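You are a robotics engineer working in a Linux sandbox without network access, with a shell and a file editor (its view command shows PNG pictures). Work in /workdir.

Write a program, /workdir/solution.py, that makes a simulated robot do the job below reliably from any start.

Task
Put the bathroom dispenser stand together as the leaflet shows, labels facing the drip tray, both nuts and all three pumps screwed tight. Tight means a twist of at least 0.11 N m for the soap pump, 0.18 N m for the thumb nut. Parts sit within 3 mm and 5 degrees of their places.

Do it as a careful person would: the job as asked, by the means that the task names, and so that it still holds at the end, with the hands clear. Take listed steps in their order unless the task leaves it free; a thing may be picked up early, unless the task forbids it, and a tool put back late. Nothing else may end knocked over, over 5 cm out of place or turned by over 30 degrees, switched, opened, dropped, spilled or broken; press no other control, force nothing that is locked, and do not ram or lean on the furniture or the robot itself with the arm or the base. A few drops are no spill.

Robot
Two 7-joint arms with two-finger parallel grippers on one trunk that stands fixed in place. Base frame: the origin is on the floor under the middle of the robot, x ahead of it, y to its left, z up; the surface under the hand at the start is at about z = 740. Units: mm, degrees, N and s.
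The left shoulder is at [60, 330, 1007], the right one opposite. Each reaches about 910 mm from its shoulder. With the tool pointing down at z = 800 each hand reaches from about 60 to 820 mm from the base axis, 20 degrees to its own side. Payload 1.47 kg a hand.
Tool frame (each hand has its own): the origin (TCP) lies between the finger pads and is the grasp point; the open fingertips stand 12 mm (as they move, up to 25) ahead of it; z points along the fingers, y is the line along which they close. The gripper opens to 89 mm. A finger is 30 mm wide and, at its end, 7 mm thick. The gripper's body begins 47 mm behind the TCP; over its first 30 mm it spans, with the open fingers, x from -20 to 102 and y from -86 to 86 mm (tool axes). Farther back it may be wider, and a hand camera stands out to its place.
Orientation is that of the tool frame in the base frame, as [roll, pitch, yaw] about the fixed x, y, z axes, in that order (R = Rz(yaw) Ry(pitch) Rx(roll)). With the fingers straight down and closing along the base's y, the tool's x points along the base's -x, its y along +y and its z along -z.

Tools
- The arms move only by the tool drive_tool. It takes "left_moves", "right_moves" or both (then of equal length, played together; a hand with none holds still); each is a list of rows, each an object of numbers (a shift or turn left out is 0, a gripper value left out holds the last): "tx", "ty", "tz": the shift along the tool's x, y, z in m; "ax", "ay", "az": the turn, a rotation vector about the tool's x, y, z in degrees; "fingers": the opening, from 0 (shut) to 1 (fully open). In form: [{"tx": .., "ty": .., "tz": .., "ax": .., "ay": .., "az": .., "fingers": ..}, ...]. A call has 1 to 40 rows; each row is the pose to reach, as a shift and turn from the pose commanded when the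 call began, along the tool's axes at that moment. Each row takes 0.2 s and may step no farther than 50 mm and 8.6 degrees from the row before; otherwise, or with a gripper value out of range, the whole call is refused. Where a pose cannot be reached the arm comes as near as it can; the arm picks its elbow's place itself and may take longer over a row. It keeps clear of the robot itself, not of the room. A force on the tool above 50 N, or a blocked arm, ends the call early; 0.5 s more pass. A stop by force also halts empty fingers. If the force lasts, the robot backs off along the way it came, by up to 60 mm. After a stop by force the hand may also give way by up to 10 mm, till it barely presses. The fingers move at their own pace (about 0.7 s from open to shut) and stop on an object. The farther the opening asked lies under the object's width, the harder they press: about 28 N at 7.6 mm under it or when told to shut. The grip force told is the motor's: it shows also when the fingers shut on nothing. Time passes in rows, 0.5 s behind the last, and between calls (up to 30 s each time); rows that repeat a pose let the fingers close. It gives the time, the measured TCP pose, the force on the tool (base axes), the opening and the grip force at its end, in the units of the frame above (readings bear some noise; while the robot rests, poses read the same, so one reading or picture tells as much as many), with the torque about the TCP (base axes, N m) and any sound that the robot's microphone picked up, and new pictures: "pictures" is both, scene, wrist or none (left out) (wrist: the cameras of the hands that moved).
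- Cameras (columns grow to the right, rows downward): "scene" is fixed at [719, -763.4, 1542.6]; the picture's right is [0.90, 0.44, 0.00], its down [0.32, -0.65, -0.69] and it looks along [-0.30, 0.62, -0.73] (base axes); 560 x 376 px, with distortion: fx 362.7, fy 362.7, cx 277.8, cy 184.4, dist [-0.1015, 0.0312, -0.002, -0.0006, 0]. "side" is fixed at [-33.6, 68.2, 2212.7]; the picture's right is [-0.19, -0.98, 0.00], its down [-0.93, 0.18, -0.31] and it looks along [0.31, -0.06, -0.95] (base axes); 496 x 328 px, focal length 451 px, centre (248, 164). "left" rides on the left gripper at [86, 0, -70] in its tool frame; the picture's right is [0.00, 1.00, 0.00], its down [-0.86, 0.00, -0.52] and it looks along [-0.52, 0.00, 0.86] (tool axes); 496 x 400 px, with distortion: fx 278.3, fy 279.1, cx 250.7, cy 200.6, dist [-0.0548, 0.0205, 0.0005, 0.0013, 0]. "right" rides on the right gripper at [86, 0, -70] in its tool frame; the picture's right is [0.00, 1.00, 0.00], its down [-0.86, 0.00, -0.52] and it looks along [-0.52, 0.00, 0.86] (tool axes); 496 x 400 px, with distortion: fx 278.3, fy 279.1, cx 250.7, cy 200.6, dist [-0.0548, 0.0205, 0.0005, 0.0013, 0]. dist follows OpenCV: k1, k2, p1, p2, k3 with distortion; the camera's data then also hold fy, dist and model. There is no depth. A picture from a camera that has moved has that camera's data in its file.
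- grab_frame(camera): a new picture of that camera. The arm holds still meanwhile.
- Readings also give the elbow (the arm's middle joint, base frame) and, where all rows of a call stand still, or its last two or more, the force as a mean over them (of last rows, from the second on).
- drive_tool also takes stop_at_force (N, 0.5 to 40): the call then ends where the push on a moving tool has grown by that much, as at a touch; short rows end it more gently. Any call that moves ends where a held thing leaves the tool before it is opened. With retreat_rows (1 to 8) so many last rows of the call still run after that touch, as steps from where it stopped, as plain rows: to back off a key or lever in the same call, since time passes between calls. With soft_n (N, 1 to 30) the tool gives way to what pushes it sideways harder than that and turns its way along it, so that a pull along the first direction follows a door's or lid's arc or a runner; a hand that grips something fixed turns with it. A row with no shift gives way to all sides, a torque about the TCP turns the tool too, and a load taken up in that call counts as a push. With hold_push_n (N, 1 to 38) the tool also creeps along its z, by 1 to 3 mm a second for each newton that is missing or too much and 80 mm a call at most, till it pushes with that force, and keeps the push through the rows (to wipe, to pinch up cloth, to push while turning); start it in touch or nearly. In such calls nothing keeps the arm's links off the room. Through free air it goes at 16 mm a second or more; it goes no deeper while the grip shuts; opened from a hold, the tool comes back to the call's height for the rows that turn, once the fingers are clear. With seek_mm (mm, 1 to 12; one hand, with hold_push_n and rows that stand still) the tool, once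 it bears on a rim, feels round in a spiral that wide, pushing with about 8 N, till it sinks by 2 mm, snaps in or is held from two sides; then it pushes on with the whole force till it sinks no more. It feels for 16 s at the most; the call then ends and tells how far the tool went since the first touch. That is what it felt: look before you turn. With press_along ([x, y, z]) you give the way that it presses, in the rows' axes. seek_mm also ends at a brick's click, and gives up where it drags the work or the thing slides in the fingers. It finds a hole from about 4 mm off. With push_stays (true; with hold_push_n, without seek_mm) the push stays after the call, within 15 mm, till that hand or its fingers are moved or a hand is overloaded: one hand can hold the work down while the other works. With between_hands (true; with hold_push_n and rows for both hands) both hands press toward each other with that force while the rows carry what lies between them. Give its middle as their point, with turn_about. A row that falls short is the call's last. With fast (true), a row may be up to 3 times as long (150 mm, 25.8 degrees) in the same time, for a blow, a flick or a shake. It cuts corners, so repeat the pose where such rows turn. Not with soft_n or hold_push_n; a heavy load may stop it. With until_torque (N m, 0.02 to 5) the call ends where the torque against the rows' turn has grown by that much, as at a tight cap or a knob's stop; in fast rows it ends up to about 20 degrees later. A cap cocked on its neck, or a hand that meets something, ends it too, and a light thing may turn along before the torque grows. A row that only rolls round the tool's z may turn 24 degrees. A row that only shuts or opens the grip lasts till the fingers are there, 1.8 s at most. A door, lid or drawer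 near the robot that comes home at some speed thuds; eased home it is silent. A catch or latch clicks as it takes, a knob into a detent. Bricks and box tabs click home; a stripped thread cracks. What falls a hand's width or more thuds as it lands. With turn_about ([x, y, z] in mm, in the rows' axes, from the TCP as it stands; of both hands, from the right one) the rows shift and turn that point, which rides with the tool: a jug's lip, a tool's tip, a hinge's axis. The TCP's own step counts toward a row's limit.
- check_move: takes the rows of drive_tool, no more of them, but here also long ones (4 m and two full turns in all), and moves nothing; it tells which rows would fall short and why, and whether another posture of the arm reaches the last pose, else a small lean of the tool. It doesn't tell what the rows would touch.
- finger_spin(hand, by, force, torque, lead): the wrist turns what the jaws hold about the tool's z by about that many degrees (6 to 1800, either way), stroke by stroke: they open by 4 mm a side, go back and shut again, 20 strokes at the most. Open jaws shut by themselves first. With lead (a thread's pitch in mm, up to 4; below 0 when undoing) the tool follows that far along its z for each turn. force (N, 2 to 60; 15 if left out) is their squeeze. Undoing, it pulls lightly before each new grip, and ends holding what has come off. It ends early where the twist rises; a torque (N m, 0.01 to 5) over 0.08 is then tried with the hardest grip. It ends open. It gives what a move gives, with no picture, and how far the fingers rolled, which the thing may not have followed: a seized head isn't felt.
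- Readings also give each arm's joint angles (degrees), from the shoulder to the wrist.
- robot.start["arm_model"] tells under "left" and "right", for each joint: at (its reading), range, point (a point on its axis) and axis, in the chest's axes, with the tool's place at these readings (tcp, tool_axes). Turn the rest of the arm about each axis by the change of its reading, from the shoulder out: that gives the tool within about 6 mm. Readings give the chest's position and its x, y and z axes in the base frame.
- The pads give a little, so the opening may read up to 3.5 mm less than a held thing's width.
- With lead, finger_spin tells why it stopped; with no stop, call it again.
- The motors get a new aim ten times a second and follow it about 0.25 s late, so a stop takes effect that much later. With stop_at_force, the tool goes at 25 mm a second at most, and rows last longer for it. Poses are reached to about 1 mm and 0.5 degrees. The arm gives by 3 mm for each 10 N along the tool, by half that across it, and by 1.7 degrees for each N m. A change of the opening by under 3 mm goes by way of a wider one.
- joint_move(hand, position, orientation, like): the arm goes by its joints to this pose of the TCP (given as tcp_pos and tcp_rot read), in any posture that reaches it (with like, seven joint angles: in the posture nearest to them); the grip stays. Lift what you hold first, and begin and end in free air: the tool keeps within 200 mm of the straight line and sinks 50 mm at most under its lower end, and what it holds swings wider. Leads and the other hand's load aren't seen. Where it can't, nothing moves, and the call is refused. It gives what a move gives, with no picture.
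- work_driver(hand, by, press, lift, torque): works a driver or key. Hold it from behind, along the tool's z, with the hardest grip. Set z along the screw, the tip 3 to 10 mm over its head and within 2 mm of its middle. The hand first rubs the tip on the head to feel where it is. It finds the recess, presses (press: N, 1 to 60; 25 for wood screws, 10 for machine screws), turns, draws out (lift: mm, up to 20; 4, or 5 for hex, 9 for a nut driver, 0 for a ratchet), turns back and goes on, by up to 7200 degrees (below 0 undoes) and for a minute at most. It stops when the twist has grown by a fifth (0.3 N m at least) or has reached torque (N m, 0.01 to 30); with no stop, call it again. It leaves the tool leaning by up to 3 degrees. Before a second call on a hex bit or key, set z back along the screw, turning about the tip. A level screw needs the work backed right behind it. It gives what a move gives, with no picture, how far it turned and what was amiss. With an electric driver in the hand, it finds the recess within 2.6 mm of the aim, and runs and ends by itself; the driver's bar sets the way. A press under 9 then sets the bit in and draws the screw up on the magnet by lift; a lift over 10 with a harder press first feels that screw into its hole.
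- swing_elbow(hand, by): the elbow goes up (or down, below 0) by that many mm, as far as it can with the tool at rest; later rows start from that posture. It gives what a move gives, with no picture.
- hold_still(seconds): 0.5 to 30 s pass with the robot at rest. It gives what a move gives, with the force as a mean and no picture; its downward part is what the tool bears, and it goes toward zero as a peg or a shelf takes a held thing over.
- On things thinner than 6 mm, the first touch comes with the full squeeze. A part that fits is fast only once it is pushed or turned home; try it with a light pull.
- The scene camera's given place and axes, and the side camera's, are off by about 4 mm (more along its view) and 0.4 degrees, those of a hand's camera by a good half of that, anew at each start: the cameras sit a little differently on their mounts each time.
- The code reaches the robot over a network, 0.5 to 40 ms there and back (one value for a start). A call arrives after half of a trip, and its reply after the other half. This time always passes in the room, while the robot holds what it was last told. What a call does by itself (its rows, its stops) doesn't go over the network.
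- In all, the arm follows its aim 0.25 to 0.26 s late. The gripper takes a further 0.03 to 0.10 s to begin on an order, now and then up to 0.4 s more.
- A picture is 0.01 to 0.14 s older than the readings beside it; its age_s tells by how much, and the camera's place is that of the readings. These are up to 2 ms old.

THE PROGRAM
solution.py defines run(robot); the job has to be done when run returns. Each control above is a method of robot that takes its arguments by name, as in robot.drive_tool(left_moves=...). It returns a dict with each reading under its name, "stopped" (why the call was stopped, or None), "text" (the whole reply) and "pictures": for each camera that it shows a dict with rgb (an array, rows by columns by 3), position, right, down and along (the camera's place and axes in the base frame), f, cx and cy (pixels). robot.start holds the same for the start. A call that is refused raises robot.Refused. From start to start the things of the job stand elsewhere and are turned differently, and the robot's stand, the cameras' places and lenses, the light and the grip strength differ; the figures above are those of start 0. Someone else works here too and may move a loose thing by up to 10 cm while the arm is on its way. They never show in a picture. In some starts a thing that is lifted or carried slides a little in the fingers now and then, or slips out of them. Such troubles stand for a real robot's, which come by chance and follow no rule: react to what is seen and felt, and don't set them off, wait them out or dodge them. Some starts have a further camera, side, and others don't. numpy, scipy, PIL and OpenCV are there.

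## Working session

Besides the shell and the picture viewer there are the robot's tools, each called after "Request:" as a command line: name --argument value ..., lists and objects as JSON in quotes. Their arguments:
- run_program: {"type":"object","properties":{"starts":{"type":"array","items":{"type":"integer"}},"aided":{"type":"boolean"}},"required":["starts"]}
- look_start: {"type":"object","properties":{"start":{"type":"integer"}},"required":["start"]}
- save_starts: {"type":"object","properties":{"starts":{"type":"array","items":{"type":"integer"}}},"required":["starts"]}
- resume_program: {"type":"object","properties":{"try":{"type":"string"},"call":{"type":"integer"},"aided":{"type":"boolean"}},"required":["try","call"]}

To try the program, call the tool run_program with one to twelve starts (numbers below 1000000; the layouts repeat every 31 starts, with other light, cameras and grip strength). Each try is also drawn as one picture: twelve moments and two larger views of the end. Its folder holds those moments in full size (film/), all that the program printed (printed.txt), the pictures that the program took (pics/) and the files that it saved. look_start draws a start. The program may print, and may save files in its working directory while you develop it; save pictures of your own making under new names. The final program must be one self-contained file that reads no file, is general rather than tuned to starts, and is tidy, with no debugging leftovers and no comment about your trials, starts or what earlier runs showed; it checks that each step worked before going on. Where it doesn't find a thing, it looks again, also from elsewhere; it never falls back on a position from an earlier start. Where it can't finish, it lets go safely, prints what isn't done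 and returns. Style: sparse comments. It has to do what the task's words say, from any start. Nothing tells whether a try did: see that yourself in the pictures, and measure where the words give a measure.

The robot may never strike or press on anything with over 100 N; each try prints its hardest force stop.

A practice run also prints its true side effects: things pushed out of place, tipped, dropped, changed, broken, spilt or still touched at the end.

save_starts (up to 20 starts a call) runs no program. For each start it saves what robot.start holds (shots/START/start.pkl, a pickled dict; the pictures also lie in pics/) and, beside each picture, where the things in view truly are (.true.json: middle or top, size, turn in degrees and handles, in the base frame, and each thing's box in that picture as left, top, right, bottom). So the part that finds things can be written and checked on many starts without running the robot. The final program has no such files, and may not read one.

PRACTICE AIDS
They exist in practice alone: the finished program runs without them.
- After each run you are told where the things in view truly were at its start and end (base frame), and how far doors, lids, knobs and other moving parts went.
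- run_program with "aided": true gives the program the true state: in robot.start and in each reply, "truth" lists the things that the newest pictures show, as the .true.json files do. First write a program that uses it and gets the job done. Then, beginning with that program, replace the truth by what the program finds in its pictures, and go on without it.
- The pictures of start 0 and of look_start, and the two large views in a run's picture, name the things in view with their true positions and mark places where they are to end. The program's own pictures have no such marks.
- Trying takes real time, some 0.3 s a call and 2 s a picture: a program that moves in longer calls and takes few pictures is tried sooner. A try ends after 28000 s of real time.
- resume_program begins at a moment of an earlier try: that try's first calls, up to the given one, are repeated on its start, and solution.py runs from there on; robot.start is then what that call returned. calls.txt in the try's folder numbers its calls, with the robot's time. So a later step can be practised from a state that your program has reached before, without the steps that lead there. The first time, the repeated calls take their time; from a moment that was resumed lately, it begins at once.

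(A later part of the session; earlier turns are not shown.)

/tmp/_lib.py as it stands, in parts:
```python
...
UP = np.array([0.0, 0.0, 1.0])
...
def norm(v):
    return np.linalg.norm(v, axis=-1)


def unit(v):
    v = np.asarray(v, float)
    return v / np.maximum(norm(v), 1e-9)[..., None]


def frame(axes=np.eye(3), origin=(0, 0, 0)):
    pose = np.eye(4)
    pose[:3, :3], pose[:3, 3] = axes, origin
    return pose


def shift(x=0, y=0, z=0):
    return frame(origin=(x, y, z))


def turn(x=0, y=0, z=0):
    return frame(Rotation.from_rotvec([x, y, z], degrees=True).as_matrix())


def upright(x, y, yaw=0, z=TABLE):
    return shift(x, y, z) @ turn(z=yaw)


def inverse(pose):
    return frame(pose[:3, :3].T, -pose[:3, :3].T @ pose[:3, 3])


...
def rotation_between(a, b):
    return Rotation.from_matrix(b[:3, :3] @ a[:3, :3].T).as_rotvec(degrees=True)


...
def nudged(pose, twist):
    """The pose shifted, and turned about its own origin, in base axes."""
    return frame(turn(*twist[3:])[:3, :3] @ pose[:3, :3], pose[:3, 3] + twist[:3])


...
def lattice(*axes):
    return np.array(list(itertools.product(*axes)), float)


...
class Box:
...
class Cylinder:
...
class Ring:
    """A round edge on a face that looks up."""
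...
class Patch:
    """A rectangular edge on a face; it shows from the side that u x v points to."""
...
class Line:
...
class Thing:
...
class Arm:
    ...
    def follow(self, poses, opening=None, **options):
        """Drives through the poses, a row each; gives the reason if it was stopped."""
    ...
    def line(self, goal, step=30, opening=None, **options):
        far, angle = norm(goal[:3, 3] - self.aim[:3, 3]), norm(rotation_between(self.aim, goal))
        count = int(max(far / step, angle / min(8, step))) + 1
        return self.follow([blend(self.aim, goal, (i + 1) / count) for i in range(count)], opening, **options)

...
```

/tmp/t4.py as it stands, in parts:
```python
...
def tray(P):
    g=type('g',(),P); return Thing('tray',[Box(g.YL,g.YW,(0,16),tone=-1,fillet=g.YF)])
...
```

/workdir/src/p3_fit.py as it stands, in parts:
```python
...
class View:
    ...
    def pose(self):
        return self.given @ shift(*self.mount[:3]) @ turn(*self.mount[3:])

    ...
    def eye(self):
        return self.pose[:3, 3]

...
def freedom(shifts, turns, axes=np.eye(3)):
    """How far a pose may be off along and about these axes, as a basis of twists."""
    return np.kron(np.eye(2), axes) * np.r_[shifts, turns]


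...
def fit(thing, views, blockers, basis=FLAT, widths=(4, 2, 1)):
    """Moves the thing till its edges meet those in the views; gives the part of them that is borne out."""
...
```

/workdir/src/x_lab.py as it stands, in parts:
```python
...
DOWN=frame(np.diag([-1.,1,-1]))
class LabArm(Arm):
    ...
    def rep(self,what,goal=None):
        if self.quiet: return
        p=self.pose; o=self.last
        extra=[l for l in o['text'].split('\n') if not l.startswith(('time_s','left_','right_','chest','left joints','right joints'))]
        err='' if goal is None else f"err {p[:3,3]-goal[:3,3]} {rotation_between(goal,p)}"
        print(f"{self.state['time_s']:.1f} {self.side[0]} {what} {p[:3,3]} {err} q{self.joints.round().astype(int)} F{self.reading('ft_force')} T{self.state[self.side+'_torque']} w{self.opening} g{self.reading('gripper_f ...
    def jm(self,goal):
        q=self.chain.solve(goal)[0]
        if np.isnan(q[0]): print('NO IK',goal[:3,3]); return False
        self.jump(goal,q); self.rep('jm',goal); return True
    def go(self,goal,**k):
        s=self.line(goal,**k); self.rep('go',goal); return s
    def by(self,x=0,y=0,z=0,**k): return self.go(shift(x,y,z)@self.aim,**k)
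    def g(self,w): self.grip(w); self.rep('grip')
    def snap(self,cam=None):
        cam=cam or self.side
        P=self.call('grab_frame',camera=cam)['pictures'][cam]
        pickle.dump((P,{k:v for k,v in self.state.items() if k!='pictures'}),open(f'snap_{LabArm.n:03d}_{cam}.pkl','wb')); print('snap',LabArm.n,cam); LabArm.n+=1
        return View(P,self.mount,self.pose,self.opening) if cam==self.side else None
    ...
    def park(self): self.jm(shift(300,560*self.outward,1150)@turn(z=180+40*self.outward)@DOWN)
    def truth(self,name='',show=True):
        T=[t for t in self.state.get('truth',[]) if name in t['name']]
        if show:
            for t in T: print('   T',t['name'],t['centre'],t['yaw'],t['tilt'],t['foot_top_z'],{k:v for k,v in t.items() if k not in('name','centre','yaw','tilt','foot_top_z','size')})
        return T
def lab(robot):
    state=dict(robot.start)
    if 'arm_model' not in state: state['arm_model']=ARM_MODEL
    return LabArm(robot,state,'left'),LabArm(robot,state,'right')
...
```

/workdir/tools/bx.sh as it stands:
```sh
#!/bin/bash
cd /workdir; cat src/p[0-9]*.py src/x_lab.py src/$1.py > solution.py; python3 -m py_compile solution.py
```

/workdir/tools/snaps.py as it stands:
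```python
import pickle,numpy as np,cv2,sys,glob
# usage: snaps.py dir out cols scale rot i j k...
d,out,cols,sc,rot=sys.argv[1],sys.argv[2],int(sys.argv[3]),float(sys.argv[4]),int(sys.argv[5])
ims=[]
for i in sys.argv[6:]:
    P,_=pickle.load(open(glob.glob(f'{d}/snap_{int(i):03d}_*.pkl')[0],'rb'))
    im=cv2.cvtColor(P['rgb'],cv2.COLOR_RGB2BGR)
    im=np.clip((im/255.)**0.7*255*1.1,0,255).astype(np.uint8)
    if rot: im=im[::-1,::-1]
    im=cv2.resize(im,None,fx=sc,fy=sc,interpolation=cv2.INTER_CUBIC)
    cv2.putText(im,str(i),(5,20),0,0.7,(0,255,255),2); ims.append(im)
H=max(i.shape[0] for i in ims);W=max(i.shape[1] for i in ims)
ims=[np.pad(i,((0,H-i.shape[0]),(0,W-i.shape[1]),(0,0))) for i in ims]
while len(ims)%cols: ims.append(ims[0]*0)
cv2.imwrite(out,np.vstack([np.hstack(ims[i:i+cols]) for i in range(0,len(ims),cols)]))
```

View /workdir/view/a.png

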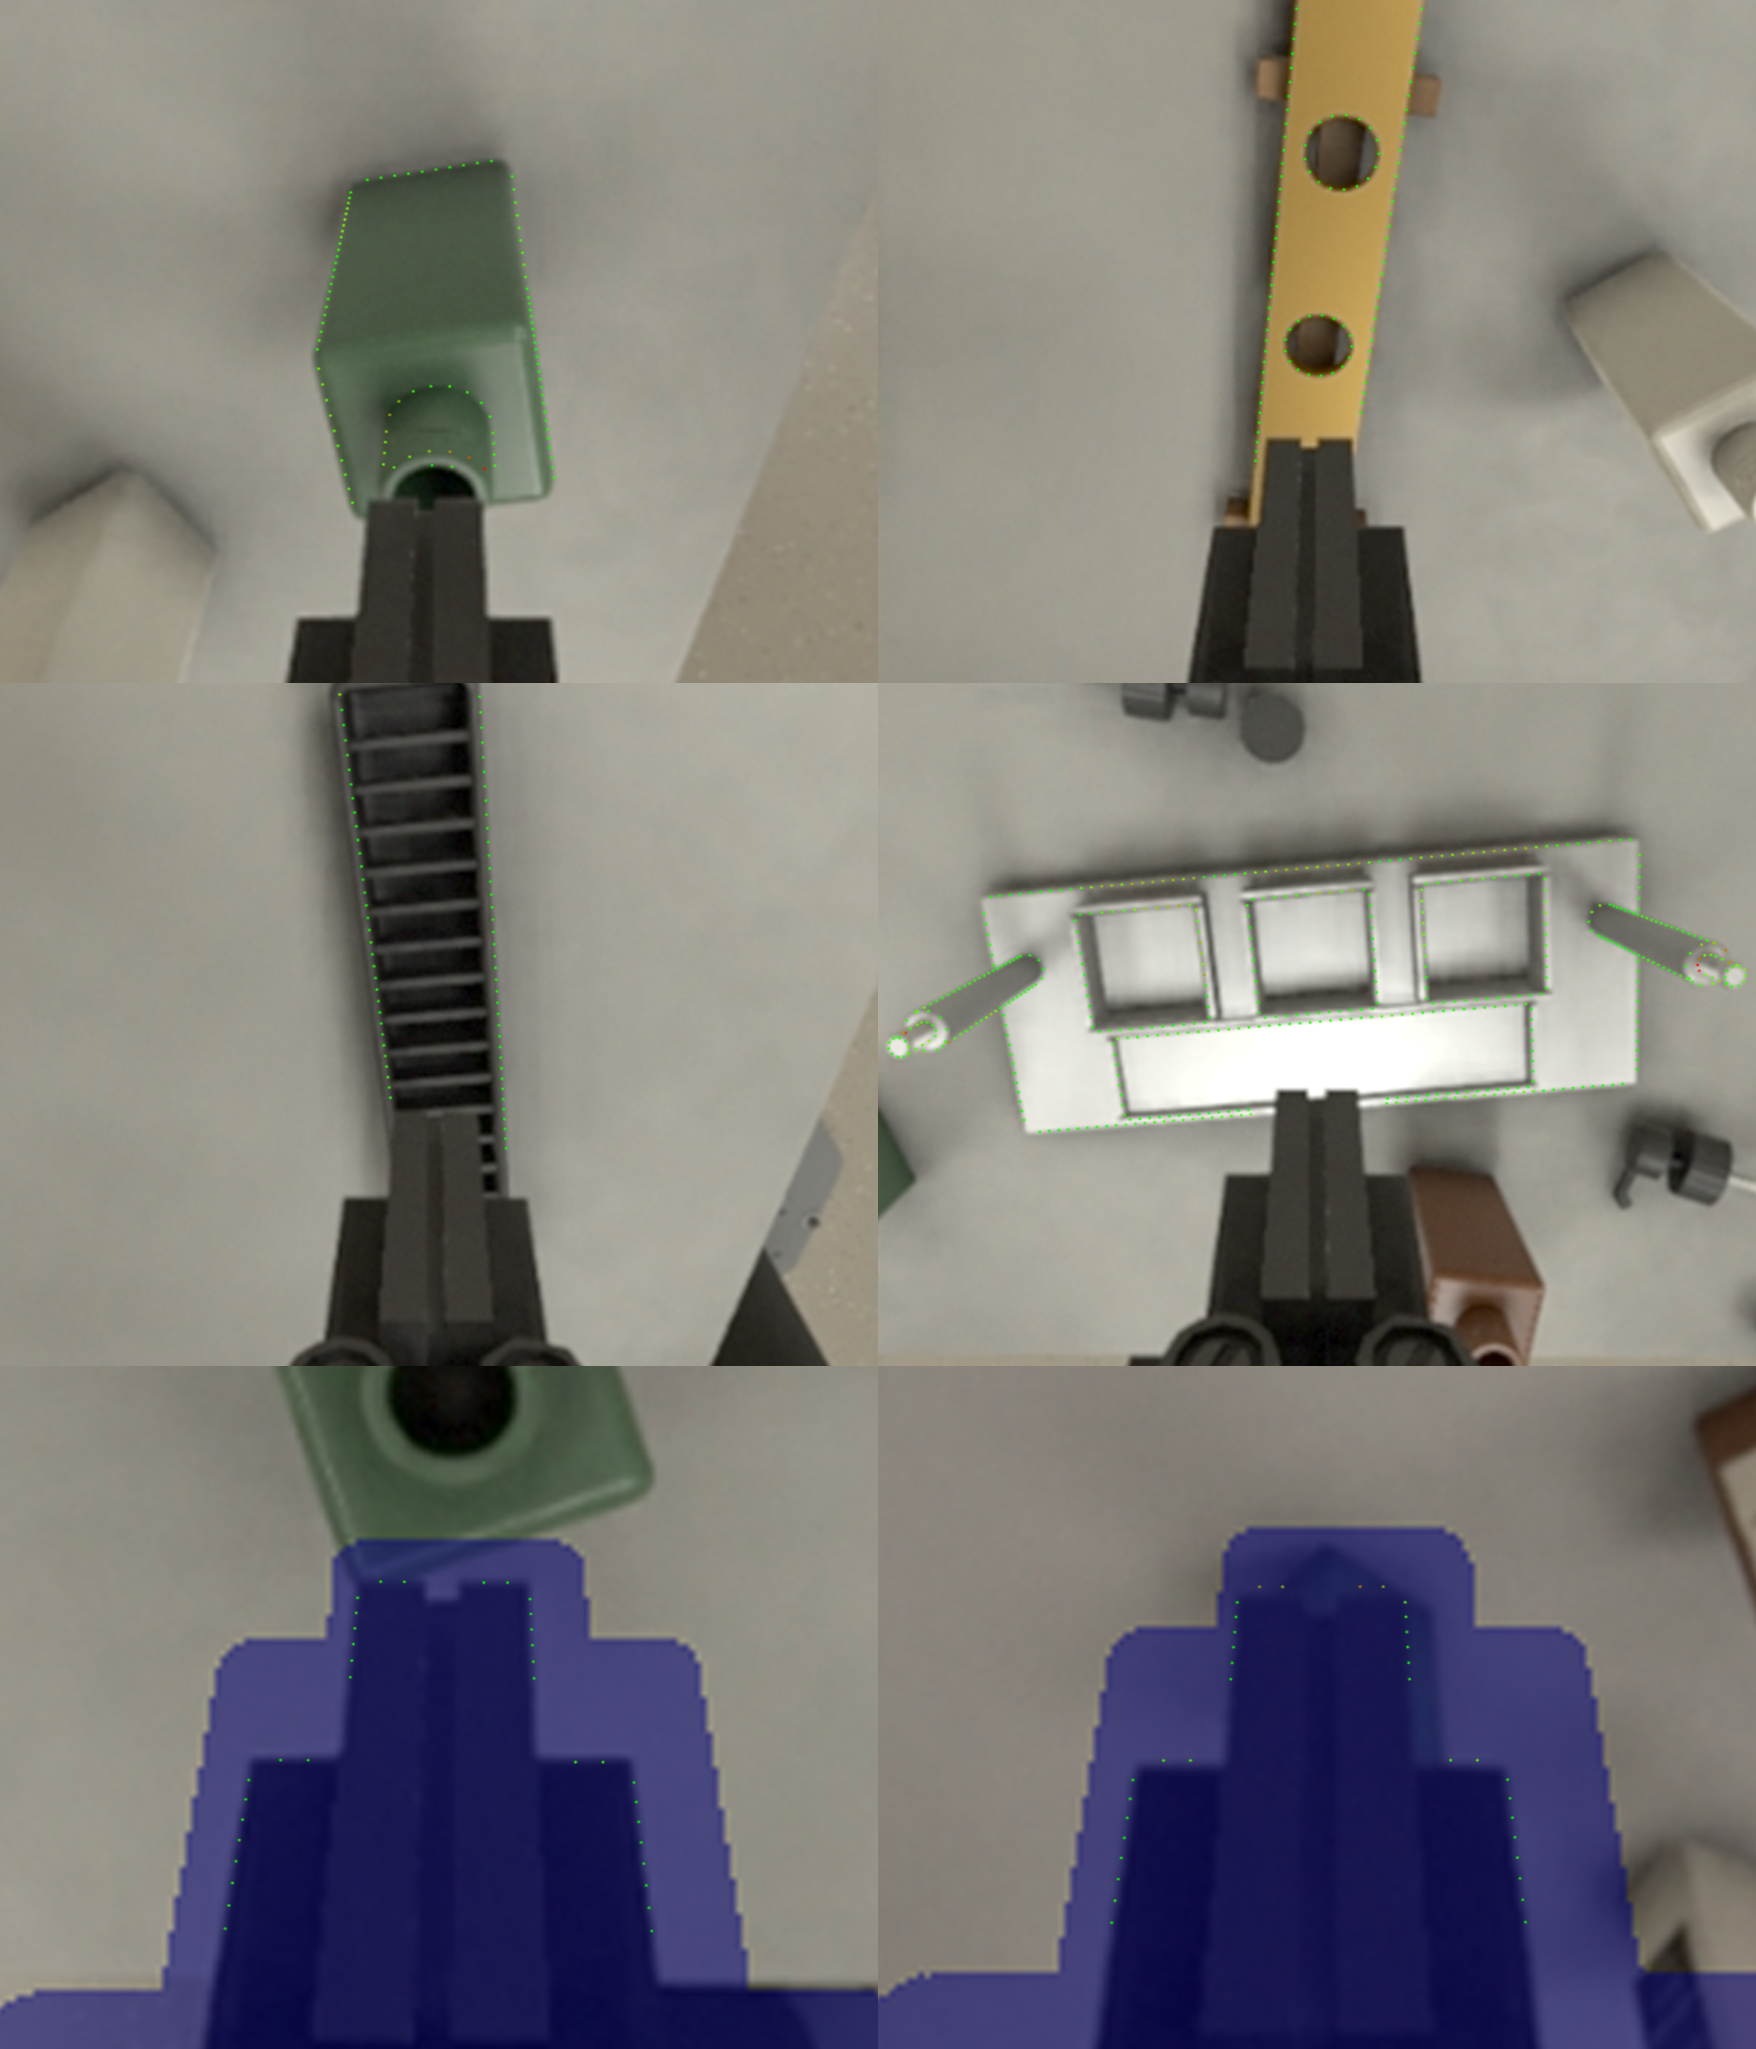

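```bash
cd /workdir; cat > src/p2_parts.py <<'E'


# ---------------------------------------------------------------- the parts
# Each stands on its own z = 0. On the stand, x runs from the first bottle to the last
# and -y points to the tray. A bottle's label and a pump's spout also look along -y.

PLATE, ROW, TRAY_ROW, PITCH, POSTS, POST_TOP, STUD_TOP = 12.0, 22.0, -31.0, 70.0, 126.0, 108.0, 126.0
BOTTLE_TOP, BAR_TOP = 117.0, 6.0


def make_stand():
    solids = [Box(142, 55, (0, PLATE), fillet=4), Box(95, (TRAY_ROW - 21, TRAY_ROW + 21), (PLATE, 15), edges=False)]
    marks = [Patch((0, TRAY_ROW, 14.5), (93.2, 0, 0), (0, 19.4, 0))]
    for x in (-PITCH, 0, PITCH):
        solids.append(Box((x - 26.5, x + 26.5), (ROW - 26.5, ROW + 26.5), (PLATE, 33), edges=False))
        marks.append(Patch((x, ROW, 33.4), (24.7, 0, 0), (0, 24.7, 0)))
    for x in (-POSTS, POSTS):
        solids += [Cylinder(6.9, (PLATE, POST_TOP), x, ROW), Cylinder(3.1, (POST_TOP, STUD_TOP), x, ROW)]
    return Thing("stand", solids, marks)


def make_bottle(name):
    solids = [Box(21.6, 21.6, (0, 94.7), fillet=3), Cylinder(10.7, (94.7, BOTTLE_TOP))]
    return Thing(name, solids, [Ring(7.6, BOTTLE_TOP, tone=-1)])


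def make_bar():
    marks = [Ring(12.2, BAR_TOP, x) for x in (-PITCH, 0, PITCH)] + [Ring(4.3, BAR_TOP, x) for x in (-POSTS, POSTS)]
    return Thing("bar", [Box(140, 19, (0, BAR_TOP), fillet=0.1)], marks)


def make_tray():
    return Thing("tray", [Box(90, 17, (0, 16), tone=-1, fillet=2)], [Patch((0, 0, 15), (87, 0, 0), (0, 14.3, 0), -1)])


def make_nut():
    return Thing("nut", [Cylinder(13, (0, 18), tone=-1)])


def finger_reach(opening):
    """How far the fingertips stand ahead of the TCP."""
    return np.sqrt(55 ** 2 - (opening / 2 - 9) ** 2) - 30


def finger_hulls(opening):
    tip, y = finger_reach(opening), opening / 2
    hulls = [lattice((-16, 15), (y - 0.5, y + 6.5), (tip - 45, tip - 0.5)),
             lattice((-9, 9), (y, y + 13), (tip - 45, tip - 12)),
             np.vstack([lattice((-17, 17), (y, y + 19), (tip - 38, tip - 52)),
                        lattice((-17, 17), (8, 54 + 0.38 * opening), (-45,))])]
    return [hull * [1, side, 1] for hull in hulls for side in (-1, 1)]


def shut_fingers(tool):
    marks = []
    for s in (-1, 1):
        marks += [Line((15, 2 * s, 23.3), (15, 5.4 * s, 23.3), UP, -1),
                  Line((15, 6.1 * s, 22), (15, 6.1 * s, 12), (0, s, 0), -1),
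                  Line((9, 8 * s, 11.7), (9, 12 * s, 11.7), UP, -1),
                  Line((9, 12.8 * s, 11), (9, 12.8 * s, -3), (0, s, 0), -1)]
    return Thing("fingers", [Box(1, 1, 1, edges=False)], marks, tool)
E
cat > src/e5.py <<'E'
def run(robot):
    L,R=lab(robot)
    rng=np.random.default_rng(0)
    L.quiet=True
    L.jm(shift(450,300,1000)@turn(z=180)@DOWN)
    for d in (100,100,100,100,30,30,30,30,10,10,10,10,3,3,3,3,1,1,1,1,1,1,.5,.5,.5,.5,0,0):
        v=unit(rng.normal(size=3))*d
        if v@(L.pose[:3,3]-[450,300,1000])>0: v=-v
        p0=L.pose; L.line(shift(*v)@L.aim)
        print(d,'step err',L.pose[:3,3]-p0[:3,3]-v,'cum',L.pose[:3,3]-L.aim[:3,3],rotation_between(L.aim,L.pose)*10)
    L.quiet=False
    S=upright(479.9,-103.6,-84.75)
    def fine(a,goal):
        for i in range(3):
            e=goal[:3,3]-a.pose[:3,3]; r=rotation_between(a.pose,goal)
            if norm(e)<.5 and norm(r)<.2: break
            a.line(nudged(a.aim,np.r_[e,r])); a.rep('fine',goal)
    G=shift(0,0,24-3)@turn(z=180)@DOWN
    P=upright(595.5,261.5,-85.9,754)@G
    L.g(58); L.jm(shift(z=130)@P); L.snap(); L.go(shift(z=30)@P); fine(L,shift(z=30)@P); L.by(z=-30); L.g(0); L.snap(); L.by(z=170); L.snap()
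    Q=S@shift(0,ROW,POST_TOP)@G
    L.jm(shift(z=70)@Q); L.snap(); L.go(shift(z=27)@Q); fine(L,shift(z=27)@Q); L.snap(); L.truth('bar')
    L.by(z=-27,step=2,stop_at_force=6); L.snap(); L.truth('bar')
    L.g(50); L.by(z=100); L.snap(); L.truth('b')
    L.park()
    G=shift(0,0,24.8+3)@turn(z=180)@DOWN
    P=upright(309.5,-340.3,90)@G
    R.g(45); R.jm(shift(z=130)@P); R.snap(); R.go(shift(z=30)@P); fine(R,shift(z=30)@P); R.by(z=-30); R.g(0); R.snap(); R.by(z=170); R.snap()
    Q=S@shift(POSTS,ROW,STUD_TOP)@turn(z=90)@G
    R.jm(shift(z=40)@Q); R.snap(); R.go(shift(z=5)@Q); fine(R,shift(z=5)@Q); R.snap(); R.truth('nut')
    R.by(z=-20,step=2,stop_at_force=4); R.snap(); R.truth('nut')
E
tools/bx.sh e5; tail -3 runs/009_start29/calls.txt | cut -c1-200
```

```text
106 155.6 s joint_move
107 155.7 s grab_frame
108 158.4 s joint_move
```

Request:
resume_program --try "runs/009_start29" --call 108 --aided true

```text
start 29: the program ran to its end; ended at 230 s after 75 calls; force stops 0; side effects: lock nut1 is still touched; picture: runs/010_start29/film.png
truly, at the start (base frame, mm): dispenser stand middle [480.0, -104.0, 803.0], turned -85.0 degrees; shampoo bottle middle [395.0, 117.0, 798.0], turned -71.0 degrees; conditioner bottle middle [476.0, 238.0, 798.0], turned -136.0 degrees; body wash bottle middle [369.0, -166.0, 798.0], turned -7.0 degrees; lock bar middle [595.0, 262.0, 757.0], turned -86.0 degrees; drip tray middle [404.0, -509.0, 748.0], turned -75.0 degrees; soap pump middle [621.0, -19.0, 752.0], turned -8.0 degrees; soap pump middle [385.0, -297.0, 758.0], turned 133.0 degrees; soap pump middle [785.0, -349.0, 758.0], turned -75.0 degrees; thumb nut middle [590.0, -85.0, 749.0], turned 93.0 degrees; thumb nut middle [309.0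, -340.0, 749.0], turned 140.0 degrees
truly, at the end (base frame, mm): dispenser stand middle [480.0, -104.0, 803.0], turned -85.0 degrees; shampoo bottle middle [496.0, -32.0, 810.0], turned -85.0 degrees; conditioner bottle middle [501.0, -101.0, 810.0], turned -85.0 degrees; body wash bottle middle [508.0, -170.0, 811.0], turned -85.0 degrees; lock bar middle [502.0, -104.0, 881.0], turned -85.0 degrees; drip tray middle [449.0, -107.0, 760.0], turned -85.0 degrees; soap pump middle [621.0, -19.0, 752.0], turned -8.0 degrees; soap pump middle [385.0, -297.0, 758.0], turned 133.0 degrees; soap pump middle [785.0, -349.0, 758.0], turned -75.0 degrees; thumb nut middle [590.0, -85.0, 749.0], turned 93.0 degrees; thumb nut middle [512.0, -228.0, 874.0], turned 54.0 degrees; pump holder middle [648.0, -445.0, 779.0], turned -69.0 degrees
.0] w45.4 g0.0 None
217.6 r fine [ 309.4 -339.8  797.9] err [-0.1  0.5  0.1] [-0.1  0.1 -0. ] q[ -2 -24   0 172   0  32 -92] F[0.2 0.3 0. ] T[0.02, -0.01, 0.0] w45.4 g0.1 None
218.3 r fine [ 309.7 -339.9  798.1] err [0.2 0.4 0.3] [-0.  -0.4  0. ] q[ -2 -24   0 173   0  31 -92] F[-0.2 -0.1 -0.5] T[0.01, -0.03, 0.01] w45.4 g0.0 None
219.0 r fine [ 310.4 -340.   797.9] err [0.9 0.3 0.1] [0.4 0.2 0. ] q[ -2 -24   0 172   0  32 -93] F[-0.2  0.3  0.3] T[-0.03, 0.02, 0.01] w45.4 g0.0 None
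219.9 r go [ 310.9 -340.1  767.9] err [ 0.6  0.4 -0.2] [0.2 0.1 0. ] q[ -2 -15  -1 173   0  22 -93] F[ 1.   0.7 -0.5] T[-0.03, 0.0, -0.02] w45.4 g0.1 None
220.9 r grip [ 310.8 -340.   767.7]  q[ -2 -15  -1 173   0  22 -93] F[ 0.5 -0.2  0.6] T[-0.01, 0.0, -0.01] w26.5 g27.7 None
snap 8 right
222.7 r go [ 309.1 -339.2  938. ] err [-1.2  1.3 -0.1] [0.  0.1 0. ] q[ -2 -45   0 159   0  67 -92] F[-0.5 -0.2  0.5] T[0.03, 0.02, 0.03] w26.5 g27.7 None
snap 9 right
225.4 r jm [ 514.  -226.9  934.1] err [0.7 0.2 0.3] [ 0.2  0.  -0.1] q[ 10   1   2 121   0  58   8] F[-0.2  0.6 -0.3] T[0.04, 0.01, 0.0] w26.5 g27.9 None
snap 10 right
226.4 r go [ 514.3 -227.8  900. ] err [ 1.  -0.7  1.2] [ 0.2  0.  -0. ] q[ 10   4   2 124   0  52   7] F[-1.  -0.5  6.3] T[0.02, 0.1, 0.01] w26.5 g28.2 None
227.2 r fine [ 514.1 -227.3  900.1] err [ 0.8 -0.2  1.3] [-0.2 -0.3 -0.2] q[ 10   4   2 124   0  52   8] F[ 0.4 -2.4  3.1] T[-0.02, -0.03, 0.01] w26.5 g27.6 None
227.9 r fine [ 512.9 -225.9  897.2] err [-0.4  1.2 -1.6] [0.2 0.2 0.3] q[ 10   4   2 124   0  52   7] F[ 0.8 -0.2  1.6] T[0.0, -0.04, -0.03] w26.5 g27.9 None
228.6 r fine [ 512.9 -226.3  898.7] err [-0.4  0.8 -0.1] [-0.2  0.2 -0. ] q[ 10   4   2 124   0  52   8] F[0.3 0.8 1.7] T[0.01, 0.0, 0.01] w26.5 g27.6 None
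snap 11 right
   T thumb nut [590.0, -85.0, 749.0] 93.0 0 [740.0, 758.0] {}
   T thumb nut [512.0, -226.0, 880.0] 54.0 1 [871.0, 889.0] {}
230.5 r go [ 512.8 -227.9  892.8] err [ 0.8 -0.7 14.9] [-0.1  0.1 -0. ] q[ 10   4   2 125  -1  51   8] F[0.7 0.1 0.9] T[0.03, -0.05, 0.0] w26.5 g28.4 stopped in row 6 (right hand): the force on the tool changed by as much as was asked; the commanded pose now lies on the row's line, as far along as the tool got stopped in row 6 (right hand): the force on the tool changed by as much as was asked; the commanded pose now lies on the row's line, as far along as the tool got
snap 12 right
   T thumb nut [590.0, -85.0, 749.0] 93.0 0 [740.0, 758.0] {}
   T thumb nut [512.0, -228.0, 874.0] 54.0 1 [865.0, 883.0] {}
```

```bash
cd /workdir; grep -v "^snap" runs/010_start29/printed.txt | sed 's/stopped in row.*as far along as the tool got/STOP/' | cut -c1-200 | sed -n '1,54p'; python3 tools/snaps.py runs/010_start29 view/a.png 4 1 1 0 1 3 4 5 6 7 8 9 10 11 12
```

```text
100 step err [-1.3  0.5  1.3] cum [-0.7  1.1  2. ] [-0.  1.  2.]
100 step err [ 0.6 -1.   0.6] cum [-0.1  0.1  2.5] [-0.  1.  2.]
100 step err [-1.5  2.9 -2.9] cum [-1.6  3.  -0.3] [-1.  2.  1.]
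100 step err [ 0.4 -1.9 -0.5] cum [-1.2  1.1 -0.9] [-0.  1.  1.]
30 step err [0.3 0.  1.5] cum [-0.9  1.1  0.6] [-0.  2.  2.]
30 step err [ 0.3 -0.8 -0.4] cum [-0.6  0.3  0.2] [-0.  1.  2.]
30 step err [0.8 0.8 1.2] cum [0.1 1.1 1.4] [-1.  2.  2.]
30 step err [ 0.5 -1.8 -1.3] cum [ 0.6 -0.7  0.1] [0. 0. 1.]
10 step err [-1.3  1.4 -1.7] cum [-0.7  0.7 -1.7] [-0.  1.  2.]
10 step err [ 0.2  0.1 -0.9] cum [-0.5  0.8 -2.6] [-0.  1.  2.]
10 step err [ 0.3 -0.6  1.7] cum [-0.2  0.2 -0.9] [-0.  1.  2.]
10 step err [-0.4  0.3  0.3] cum [-0.6  0.5 -0.6] [-0.  1.  1.]
3 step err [ 0.3 -0.6  0.1] cum [-0.3 -0.1 -0.5] [-0.  1.  2.]
3 step err [-0.   0.6  0.4] cum [-0.3  0.5 -0.1] [-0.  1.  1.]
3 step err [ 0.6 -0.3 -0.4] cum [ 0.2  0.2 -0.5] [-0.  1.  1.]
3 step err [-0.6 -0.3  0.6] cum [-0.4 -0.1  0.1] [-0.  1.  1.]
1 step err [0.9 0.5 0.1] cum [0.5 0.4 0.2] [-0.  1.  1.]
1 step err [-1.  -0.5 -0.8] cum [-0.5 -0.1 -0.6] [-0.  1.  2.]
1 step err [-0.3  0.5  0.9] cum [-0.8  0.4  0.3] [-0.  1.  2.]
1 step err [ 0.4 -0.8 -0.5] cum [-0.5 -0.4 -0.3] [-0.  1.  2.]
1 step err [-0.7  0.3  0.2] cum [-1.2 -0.  -0.1] [-0.  1.  1.]
1 step err [ 0.4 -0.4 -0.5] cum [-0.7 -0.4 -0.6] [-0.  1.  2.]
0.5 step err [-0.4 -0.3 -0. ] cum [-1.1 -0.7 -0.6] [-0.  1.  2.]
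0.5 step err [0.4 0.1 0.9] cum [-0.7 -0.6  0.2] [-0.  1.  1.]
0.5 step err [-0.2  0.1 -0.4] cum [-0.9 -0.5 -0.2] [-0.  1.  2.]
0.5 step err [-0.3 -0.2 -0.3] cum [-1.3 -0.7 -0.5] [-0.  1.  2.]
0 step err [-0.1  0.  -0.1] cum [-1.4 -0.7 -0.6] [-0.  1.  2.]
0 step err [0. 0. 0.] cum [-1.4 -0.7 -0.6] [-0.  1.  2.]
187.4 l grip [459.4 304.7 959.6]  q[  3 -13   1 132   0  61   4] F[-0.2  1.   0. ] T[0.0, 0.03, -0.01] w58.3 g0.1 None
189.7 l jm [595.4 260.7 904.9] err [-0.1 -0.8 -0.1] [0.1 0.2 0. ] q[  4  17   3 106  -1  58 -78] F[-0.2  0.7 -0.2] T[0.03, 0.04, 0.03] w58.3 g0.1 None
191.3 l go [596.1 259.2 806. ] err [ 0.6 -2.3  1. ] [-0.   0.1  0.1] q[  7  26   1 111   0  43 -78] F[0.3 0.2 0. ] T[0.02, -0.01, 0.01] w58.3 g0.1 None
192.1 l fine [594.9 261.4 804.9] err [-0.6 -0.1 -0.1] [-0.   0.   0.1] q[  7  25   1 112   0  43 -78] F[ 0.  -0.1 -1.2] T[-0.02, -0.01, 0.01] w58.3 g0.0 None
192.8 l fine [594.8 261.2 804.8] err [-0.7 -0.3 -0.2] [-0.   0.   0.1] q[  7  25   1 112   0  43 -78] F[-0.1  1.2  0.1] T[0.03, 0.0, 0.0] w58.3 g0.0 None
193.5 l fine [596.  262.8 804.8] err [ 0.5  1.3 -0.2] [-0.   0.  -0.4] q[  6  26   1 111  -1  43 -79] F[ 0.3 -1.2 -0.4] T[0.01, -0.01, -0.03] w58.3 g0.1 None
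194.4 l go [596.4 262.7 774.8] err [ 0.2 -1.5  0.5] [-0.   0.2 -0.1] q[  6  29   1 112  -1  39 -79] F[-0.7  0.4  0.5] T[0.0, 0.01, -0.03] w58.3 g0.0 None
196.1 l grip [596.  262.8 774.9]  q[  6  29   1 112  -1  39 -79] F[-0.9  1.   0.4] T[0.02, 0.0, 0.01] w37.9 g27.6 None
197.9 l go [596.8 263.6 942.8] err [ 0.6 -0.6 -1.5] [-0.   0.2 -0.1] q[  5  15   2 102   0  63 -79] F[-0.1  0.3 -1.6] T[-0.02, -0.02, -0.03] w37.9 g27.8 None
200.2 l jm [ 502.5 -100.1  939. ] err [0.7 1.5 0. ] [ 0.  -0.1 -0.1] q[ 43  30   2  80  -1  69 -40] F[ 0.9 -0.7 -1.4] T[0.01, 0.04, -0.01] w37.9 g27.3 None
202.0 l go [ 500.5 -102.4  895.8] err [-1.3 -0.8 -0.2] [ 0.1 -0.1 -0.2] q[ 43  32   2  84  -1  63 -40] F[-0.1  0.7 -2. ] T[0.01, -0.02, -0.01] w37.9 g27.9 None
202.9 l fine [ 502.1 -101.   895.9] err [ 0.3  0.6 -0.1] [ 0.  -0.1 -0.1] q[ 43  32   2  84  -1  63 -40] F[-0.1  0.9 -1.4] T[0.0, -0.02, -0.03] w37.9 g27.8 None
203.6 l fine [ 503.1 -102.4  896.3] err [ 1.3 -0.8  0.3] [-0.   0.4  0.3] q[ 43  33   2  84  -1  64 -40] F[-0.9 -0.3 -1.4] T[0.03, 0.0, -0.01] w37.9 g28.3 None
204.3 l fine [ 501.5 -101.1  895.8] err [-0.3  0.5 -0.2] [ 0.1 -0.1 -0.2] q[ 43  32   2  85  -1  63 -40] F[-0.8 -0.6 -1.6] T[0.02, 0.01, -0.02] w37.9 g27.8 None
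   T lock bar [502.0, -106.0, 877.0] -85.0 0 [874.0, 881.0] {}
   T bar rest [596.0, 262.0, 747.0] -86.0 0 [740.0, 754.0] {}
206.3 l go [ 501.5 -100.1  890.4] err [-0.   0.4 21.4] [ 0.1  0.1 -0.1] q[ 43  32   2  85  -1  62 -40] F[-0.1 -0.9  0.3] T[-0.02, -0.02, 0.01] w37.9 g27.4 STOP
   T lock bar [502.0, -105.0, 872.0] -85.0 0 [869.0, 875.0] {}
   T bar rest [596.0, 262.0, 747.0] -86.0 0 [740.0, 754.0] {}
207.3 l grip [ 501.5 -100.1  890.4]  q[ 43  32   2  85  -1  62 -40] F[ 0.  -0.1 -0.5] T[0.01, 0.01, 0.0] w49.6 g0.1 None
208.6 l go [501.6 -98.1 991.8] err [0.1 2.  1.4] [0. 0. 0.] q[ 42  29   3  74  -2  77 -40] F[-0.1  0.2 -0.4] T[0.0, 0.01, -0.01] w49.6 g0.0 None
   T shampoo bottle [496.0, -32.0, 810.0] -85.0 0 [752.0, 869.0] {}
   T conditioner bottle [501.0, -101.0, 810.0] -85.0 0 [752.0, 869.0] {}
   T body wash bottle [508.0, -171.0, 810.0] -85.0 0 [752.0, 869.0] {}
   T lock bar [502.0, -105.0, 872.0] -85.0 0 [869.0, 875.0] {}
   T thumb nut [590.0, -85.0, 749.0] 93.0 0 [740.0, 758.0] {}
```

View /workdir/view/a.png

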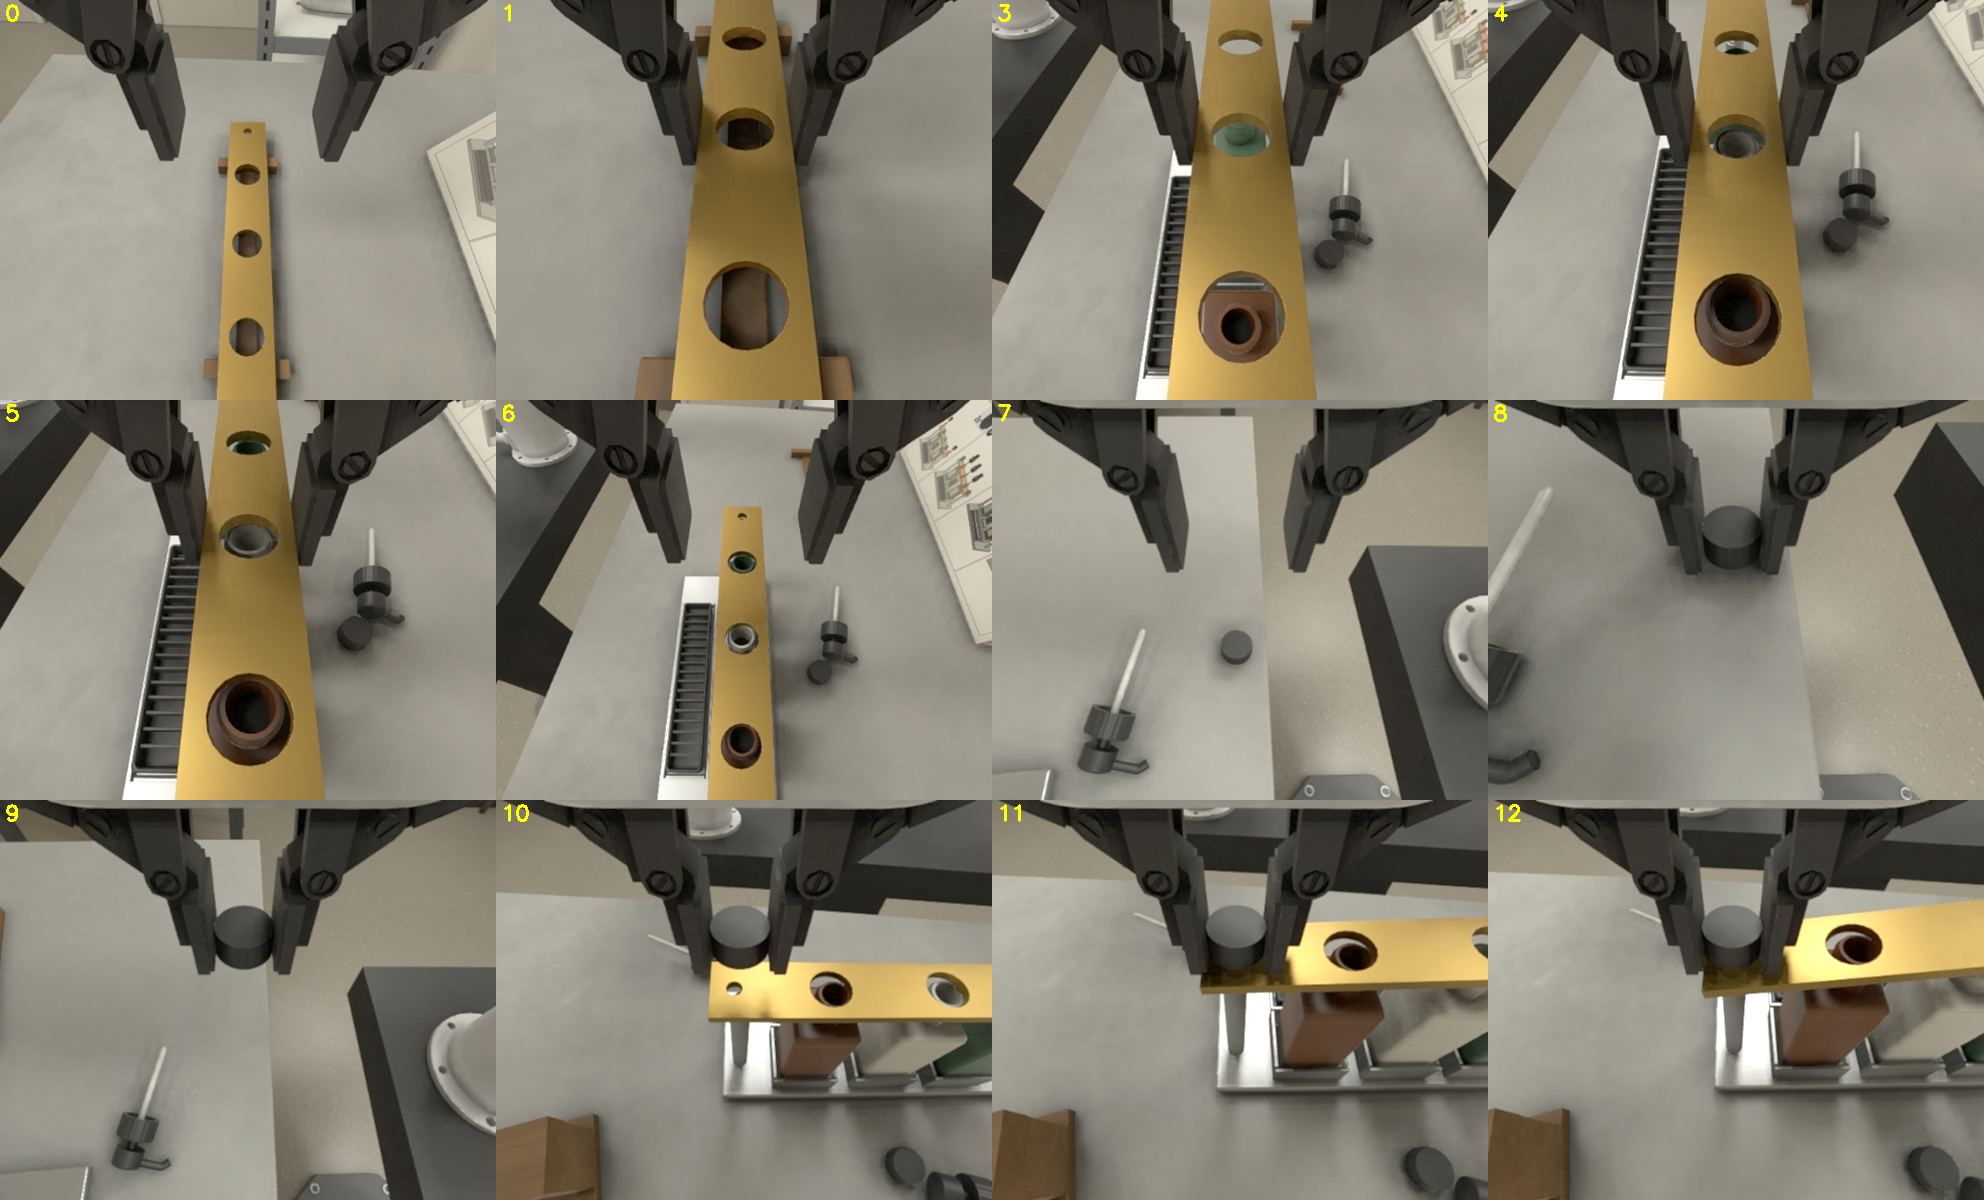

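```bash
cd /workdir; sed -n '136,156p' runs/010_start29/calls.txt | tr '\n' ';'
cat >> src/x_lab.py <<'E'
def fine(a,goal,tol=.5):
    r=rotation_between(a.pose,goal)
    if norm(r)>.3: a.line(nudged(a.aim,np.r_[goal[:3,3]-a.pose[:3,3],r]))
    for i in range(5):
        e=goal[:3,3]-a.pose[:3,3]
        if norm(e[:2])<tol and abs(e[2])<1: break
        a.line(shift(*e)@a.aim)
    a.rep(f'fine{i}',goal)
def inhand(a,thing,G,blockers=()):
    v=a.snap(); thing.pose=a.pose@inverse(G)
    s=fit(thing,[v],blockers,freedom((6,.3,4),(1,5,.5),a.pose[:3,:3]),widths=(8,4,2,1))
    G2=inverse(thing.pose)@a.pose; d=G@inverse(G2)
    print('inhand',round(s,2),(G@np.eye(4))[:3,3],G2[:3,3],rotation_between(G,G2),'at',thing.pose[:3,3]); return G2
M29={'left':[0.42,-0.91,-0.2,-0.05,0.26,-0.46],'right':[-0.28,1.17,-3.4,-0.02,0,-0.07]}
E
cat > src/e6.py <<'E'
def run(robot):
    L,R=lab(robot)
    L.mount[:]=M29['left']; R.mount[:]=M29['right']
    S=upright(479.9,-103.6,-84.75)
    G=shift(0,0,24-3)@turn(z=180)@DOWN
    G=inhand(L,make_bar(),G); L.truth('lock')
    Q=S@shift(0,ROW,POST_TOP)@G
    L.jm(shift(z=40)@Q); L.go(shift(z=24)@Q); fine(L,shift(z=24)@Q); L.snap(); L.truth('lock')
    L.by(z=-6,step=2,stop_at_force=6)
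    s=L.by(z=-15,step=2,stop_at_force=6); L.snap(); L.truth('lock')
    if L.pose[2,3]>Q[2,3]+8:
        L.follow([L.aim]*2,hold_push_n=8,seek_mm=4); L.rep('seek'); L.snap(); L.truth('lock')
    L.g(50); L.by(z=100); L.snap(); L.truth('b')
    L.park()
    G=shift(0,0,24.8+3)@turn(z=180)@DOWN
    P=upright(309.5,-340.3,90)@G
    R.g(45); R.jm(shift(z=130)@P); R.go(shift(z=3)@P); fine(R,P); R.g(0); R.by(z=170)
    Q=S@shift(POSTS,ROW,STUD_TOP)@turn(z=90)@G
    R.jm(shift(z=40)@Q); G=inhand(R,make_nut(),G); Q=shift(*(S@shift(POSTS,ROW,STUD_TOP)@turn(z=90)@G)[:3,3])@frame(Q[:3,:3])
    R.go(shift(z=3)@Q); fine(R,shift(z=3)@Q); R.snap(); R.truth('nut')
    R.by(z=-6,step=2,stop_at_force=4); R.by(z=-10,step=2,stop_at_force=4); R.snap(); R.truth('nut')
E
tools/bx.sh e6
```

```text
136 185.4 s drive_tool;137 186.1 s drive_tool;138 187.4 s drive_tool;139 189.7 s joint_move;140 189.8 s grab_frame;141 191.3 s drive_tool;142 192.1 s drive_tool;143 192.8 s drive_tool;144 193.5 s drive_tool;145 194.4 s drive_tool;146 196.1 s drive_tool;147 196.1 s grab_frame;148 197.9 s drive_tool;149 197.9 s grab_frame;150 200.2 s joint_move;151 200.3 s grab_frame;152 202.0 s drive_tool;153 202.9 s drive_tool;154 203.6 s drive_tool;155 204.3 s drive_tool;156 204.4 s grab_frame;
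```

Request:
resume_program --try "runs/010_start29" --call 150 --aided true

```text
start 29: the program ran to its end; ended at 232 s after 30 calls; force stops 0; side effects: lock nut1 is still touched; picture: runs/011_start29/film.png
truly, at the start (base frame, mm): dispenser stand middle [480.0, -104.0, 803.0], turned -85.0 degrees; shampoo bottle middle [395.0, 117.0, 798.0], turned -71.0 degrees; conditioner bottle middle [476.0, 238.0, 798.0], turned -136.0 degrees; body wash bottle middle [369.0, -166.0, 798.0], turned -7.0 degrees; lock bar middle [595.0, 262.0, 757.0], turned -86.0 degrees; drip tray middle [404.0, -509.0, 748.0], turned -75.0 degrees; soap pump middle [621.0, -19.0, 752.0], turned -8.0 degrees; soap pump middle [385.0, -297.0, 758.0], turned 133.0 degrees; soap pump middle [785.0, -349.0, 758.0], turned -75.0 degrees; thumb nut middle [590.0, -85.0, 749.0], turned 93.0 degrees; thumb nut middle [309.0, -340.0, 749.0], turned 140.0 degrees
truly, at the end (base frame, mm): dispenser stand middle [480.0, -104.0, 803.0], turned -85.0 degrees; shampoo bottle middle [496.0, -32.0, 810.0], turned -85.0 degrees; conditioner bottle middle [501.0, -101.0, 810.0], turned -85.0 degrees; body wash bottle middle [508.0, -171.0, 810.0], turned -85.0 degrees; lock bar middle [501.0, -101.0, 851.0], turned -85.0 degrees; drip tray middle [449.0, -107.0, 760.0], turned -85.0 degrees; soap pump middle [621.0, -19.0, 752.0], turned -8.0 degrees; soap pump middle [385.0, -297.0, 758.0], turned 133.0 degrees; soap pump middle [785.0, -349.0, 758.0], turned -75.0 degrees; thumb nut middle [590.0, -85.0, 749.0], turned 93.0 degrees; thumb nut middle [523.0, -226.0, 875.0], turned 55.0 degrees; pump holder middle [648.0, -445.0, 779.0], turned -69.0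 degrees
 [ 299.5  560.1 1150.1] err [-0.5  0.1  0.1] [-0.1  0.   0.2] q[-42 -26  -1 111   0  94  -3] F[-0.3  0.4  0.7] T[0.0, 0.0, 0.01] w49.6 g0.0 None
213.8 r grip [ 300.2 -559.8 1149.6]  q[-42 -26  -1 111   0  94  -3] F[-0.3  0.4 -0.1] T[0.0, 0.01, 0.01] w45.2 g0.0 None
216.3 r jm [ 309.8 -340.6  897.3] err [ 0.3 -0.3 -0.5] [-0.1  0.1  0.2] q[ -3 -42   1 164   0  58 -93] F[-0.3 -0.1  0.5] T[-0.01, 0.0, -0.03] w45.2 g0.2 None
217.8 r go [ 309.6 -339.7  771.2] err [0.1 0.6 0.4] [-0.   0.2  0.1] q[ -2 -16   0 173   0  23 -92] F[ 0.4  0.8 -0.1] T[-0.02, -0.01, -0.01] w45.2 g0.1 None
221.4 r fine4 [ 309.2 -340.7  767. ] err [-0.3 -0.4 -0.8] [0.  0.1 0. ] q[ -2 -15   0 173   0  22 -92] F[0.1 0.6 0.1] T[0.03, 0.01, 0.02] w45.2 g0.1 None
222.9 r grip [ 309.3 -339.6  767. ]  q[ -2 -15   0 173   0  22 -92] F[ 0.2 -0.6 -0.5] T[0.03, 0.02, 0.0] w26.4 g28.1 None
224.6 r go [ 307.5 -339.   938. ] err [-1.9  1.5 -0.1] [0.  0.1 0. ] q[ -3 -46   0 159   0  67 -92] F[-0.9 -0.7  0.7] T[0.0, 0.01, -0.03] w26.4 g28.9 None
227.3 r jm [ 513.7 -226.9  933.7] err [ 0.4  0.2 -0.1] [-0.2  0.1  0.2] q[ 11   1   2 121   0  58   8] F[-0.7 -0.4 -0.4] T[0.03, -0.02, 0.02] w26.4 g28.2 None
snap 4 right
inhand 0.72 [ 0.   0.  27.8] [10.7 -0.  32.8] [ 0.   4.7 -0. ] at [ 505.7 -227.8  900.2]
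228.5 r go [ 524.4 -226.6  901.8] err [ 0.4 -0.5  0. ] [-0.2  0.1  0.2] q[ 10   6   2 122   0  53   8] F[ 0.1 -0.1  0.2] T[0.0, 0.0, -0.01] w26.4 g28.1 None
229.2 r fine1 [ 524.4 -226.3  902.1] err [ 0.4 -0.2  0.3] [-0.2  0.1  0.2] q[ 10   6   2 122   0  53   8] F[ 0.  -0.6  1.3] T[-0.01, -0.01, -0.01] w26.4 g27.9 None
snap 5 right
   T thumb nut [590.0, -85.0, 749.0] 93.0 0 [740.0, 758.0] {}
   T thumb nut [524.0, -227.0, 884.0] 55.0 1 [875.0, 893.0] {}
230.6 r go [ 524.  -225.   895.6] err [ 0.4  0.6 -0.2] [-0.2  0.1  0.2] q[ 11   6   2 122   0  52   8] F[0.8 0.7 0.3] T[-0.01, -0.01, 0.0] w26.4 g28.0 None
231.9 r go [ 524.  -226.1  893.5] err [ 0.4 -0.5  7.7] [-0.2  0.1  0.2] q[ 10   6   2 122   0  52   8] F[0.1 0.5 0.5] T[0.0, -0.01, 0.01] w26.4 g27.6 stopped in row 4 (right hand): the force on the tool changed by as much as was asked; the commanded pose now lies on the row's line, as far along as the tool got stopped in row 4 (right hand): the force on the tool changed by as much as was asked; the commanded pose now lies on the row's line, as far along as the tool got
snap 6 right
   T thumb nut [590.0, -85.0, 749.0] 93.0 0 [740.0, 758.0] {}
   T thumb nut [523.0, -226.0, 875.0] 55.0 1 [866.0, 885.0] {}
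```

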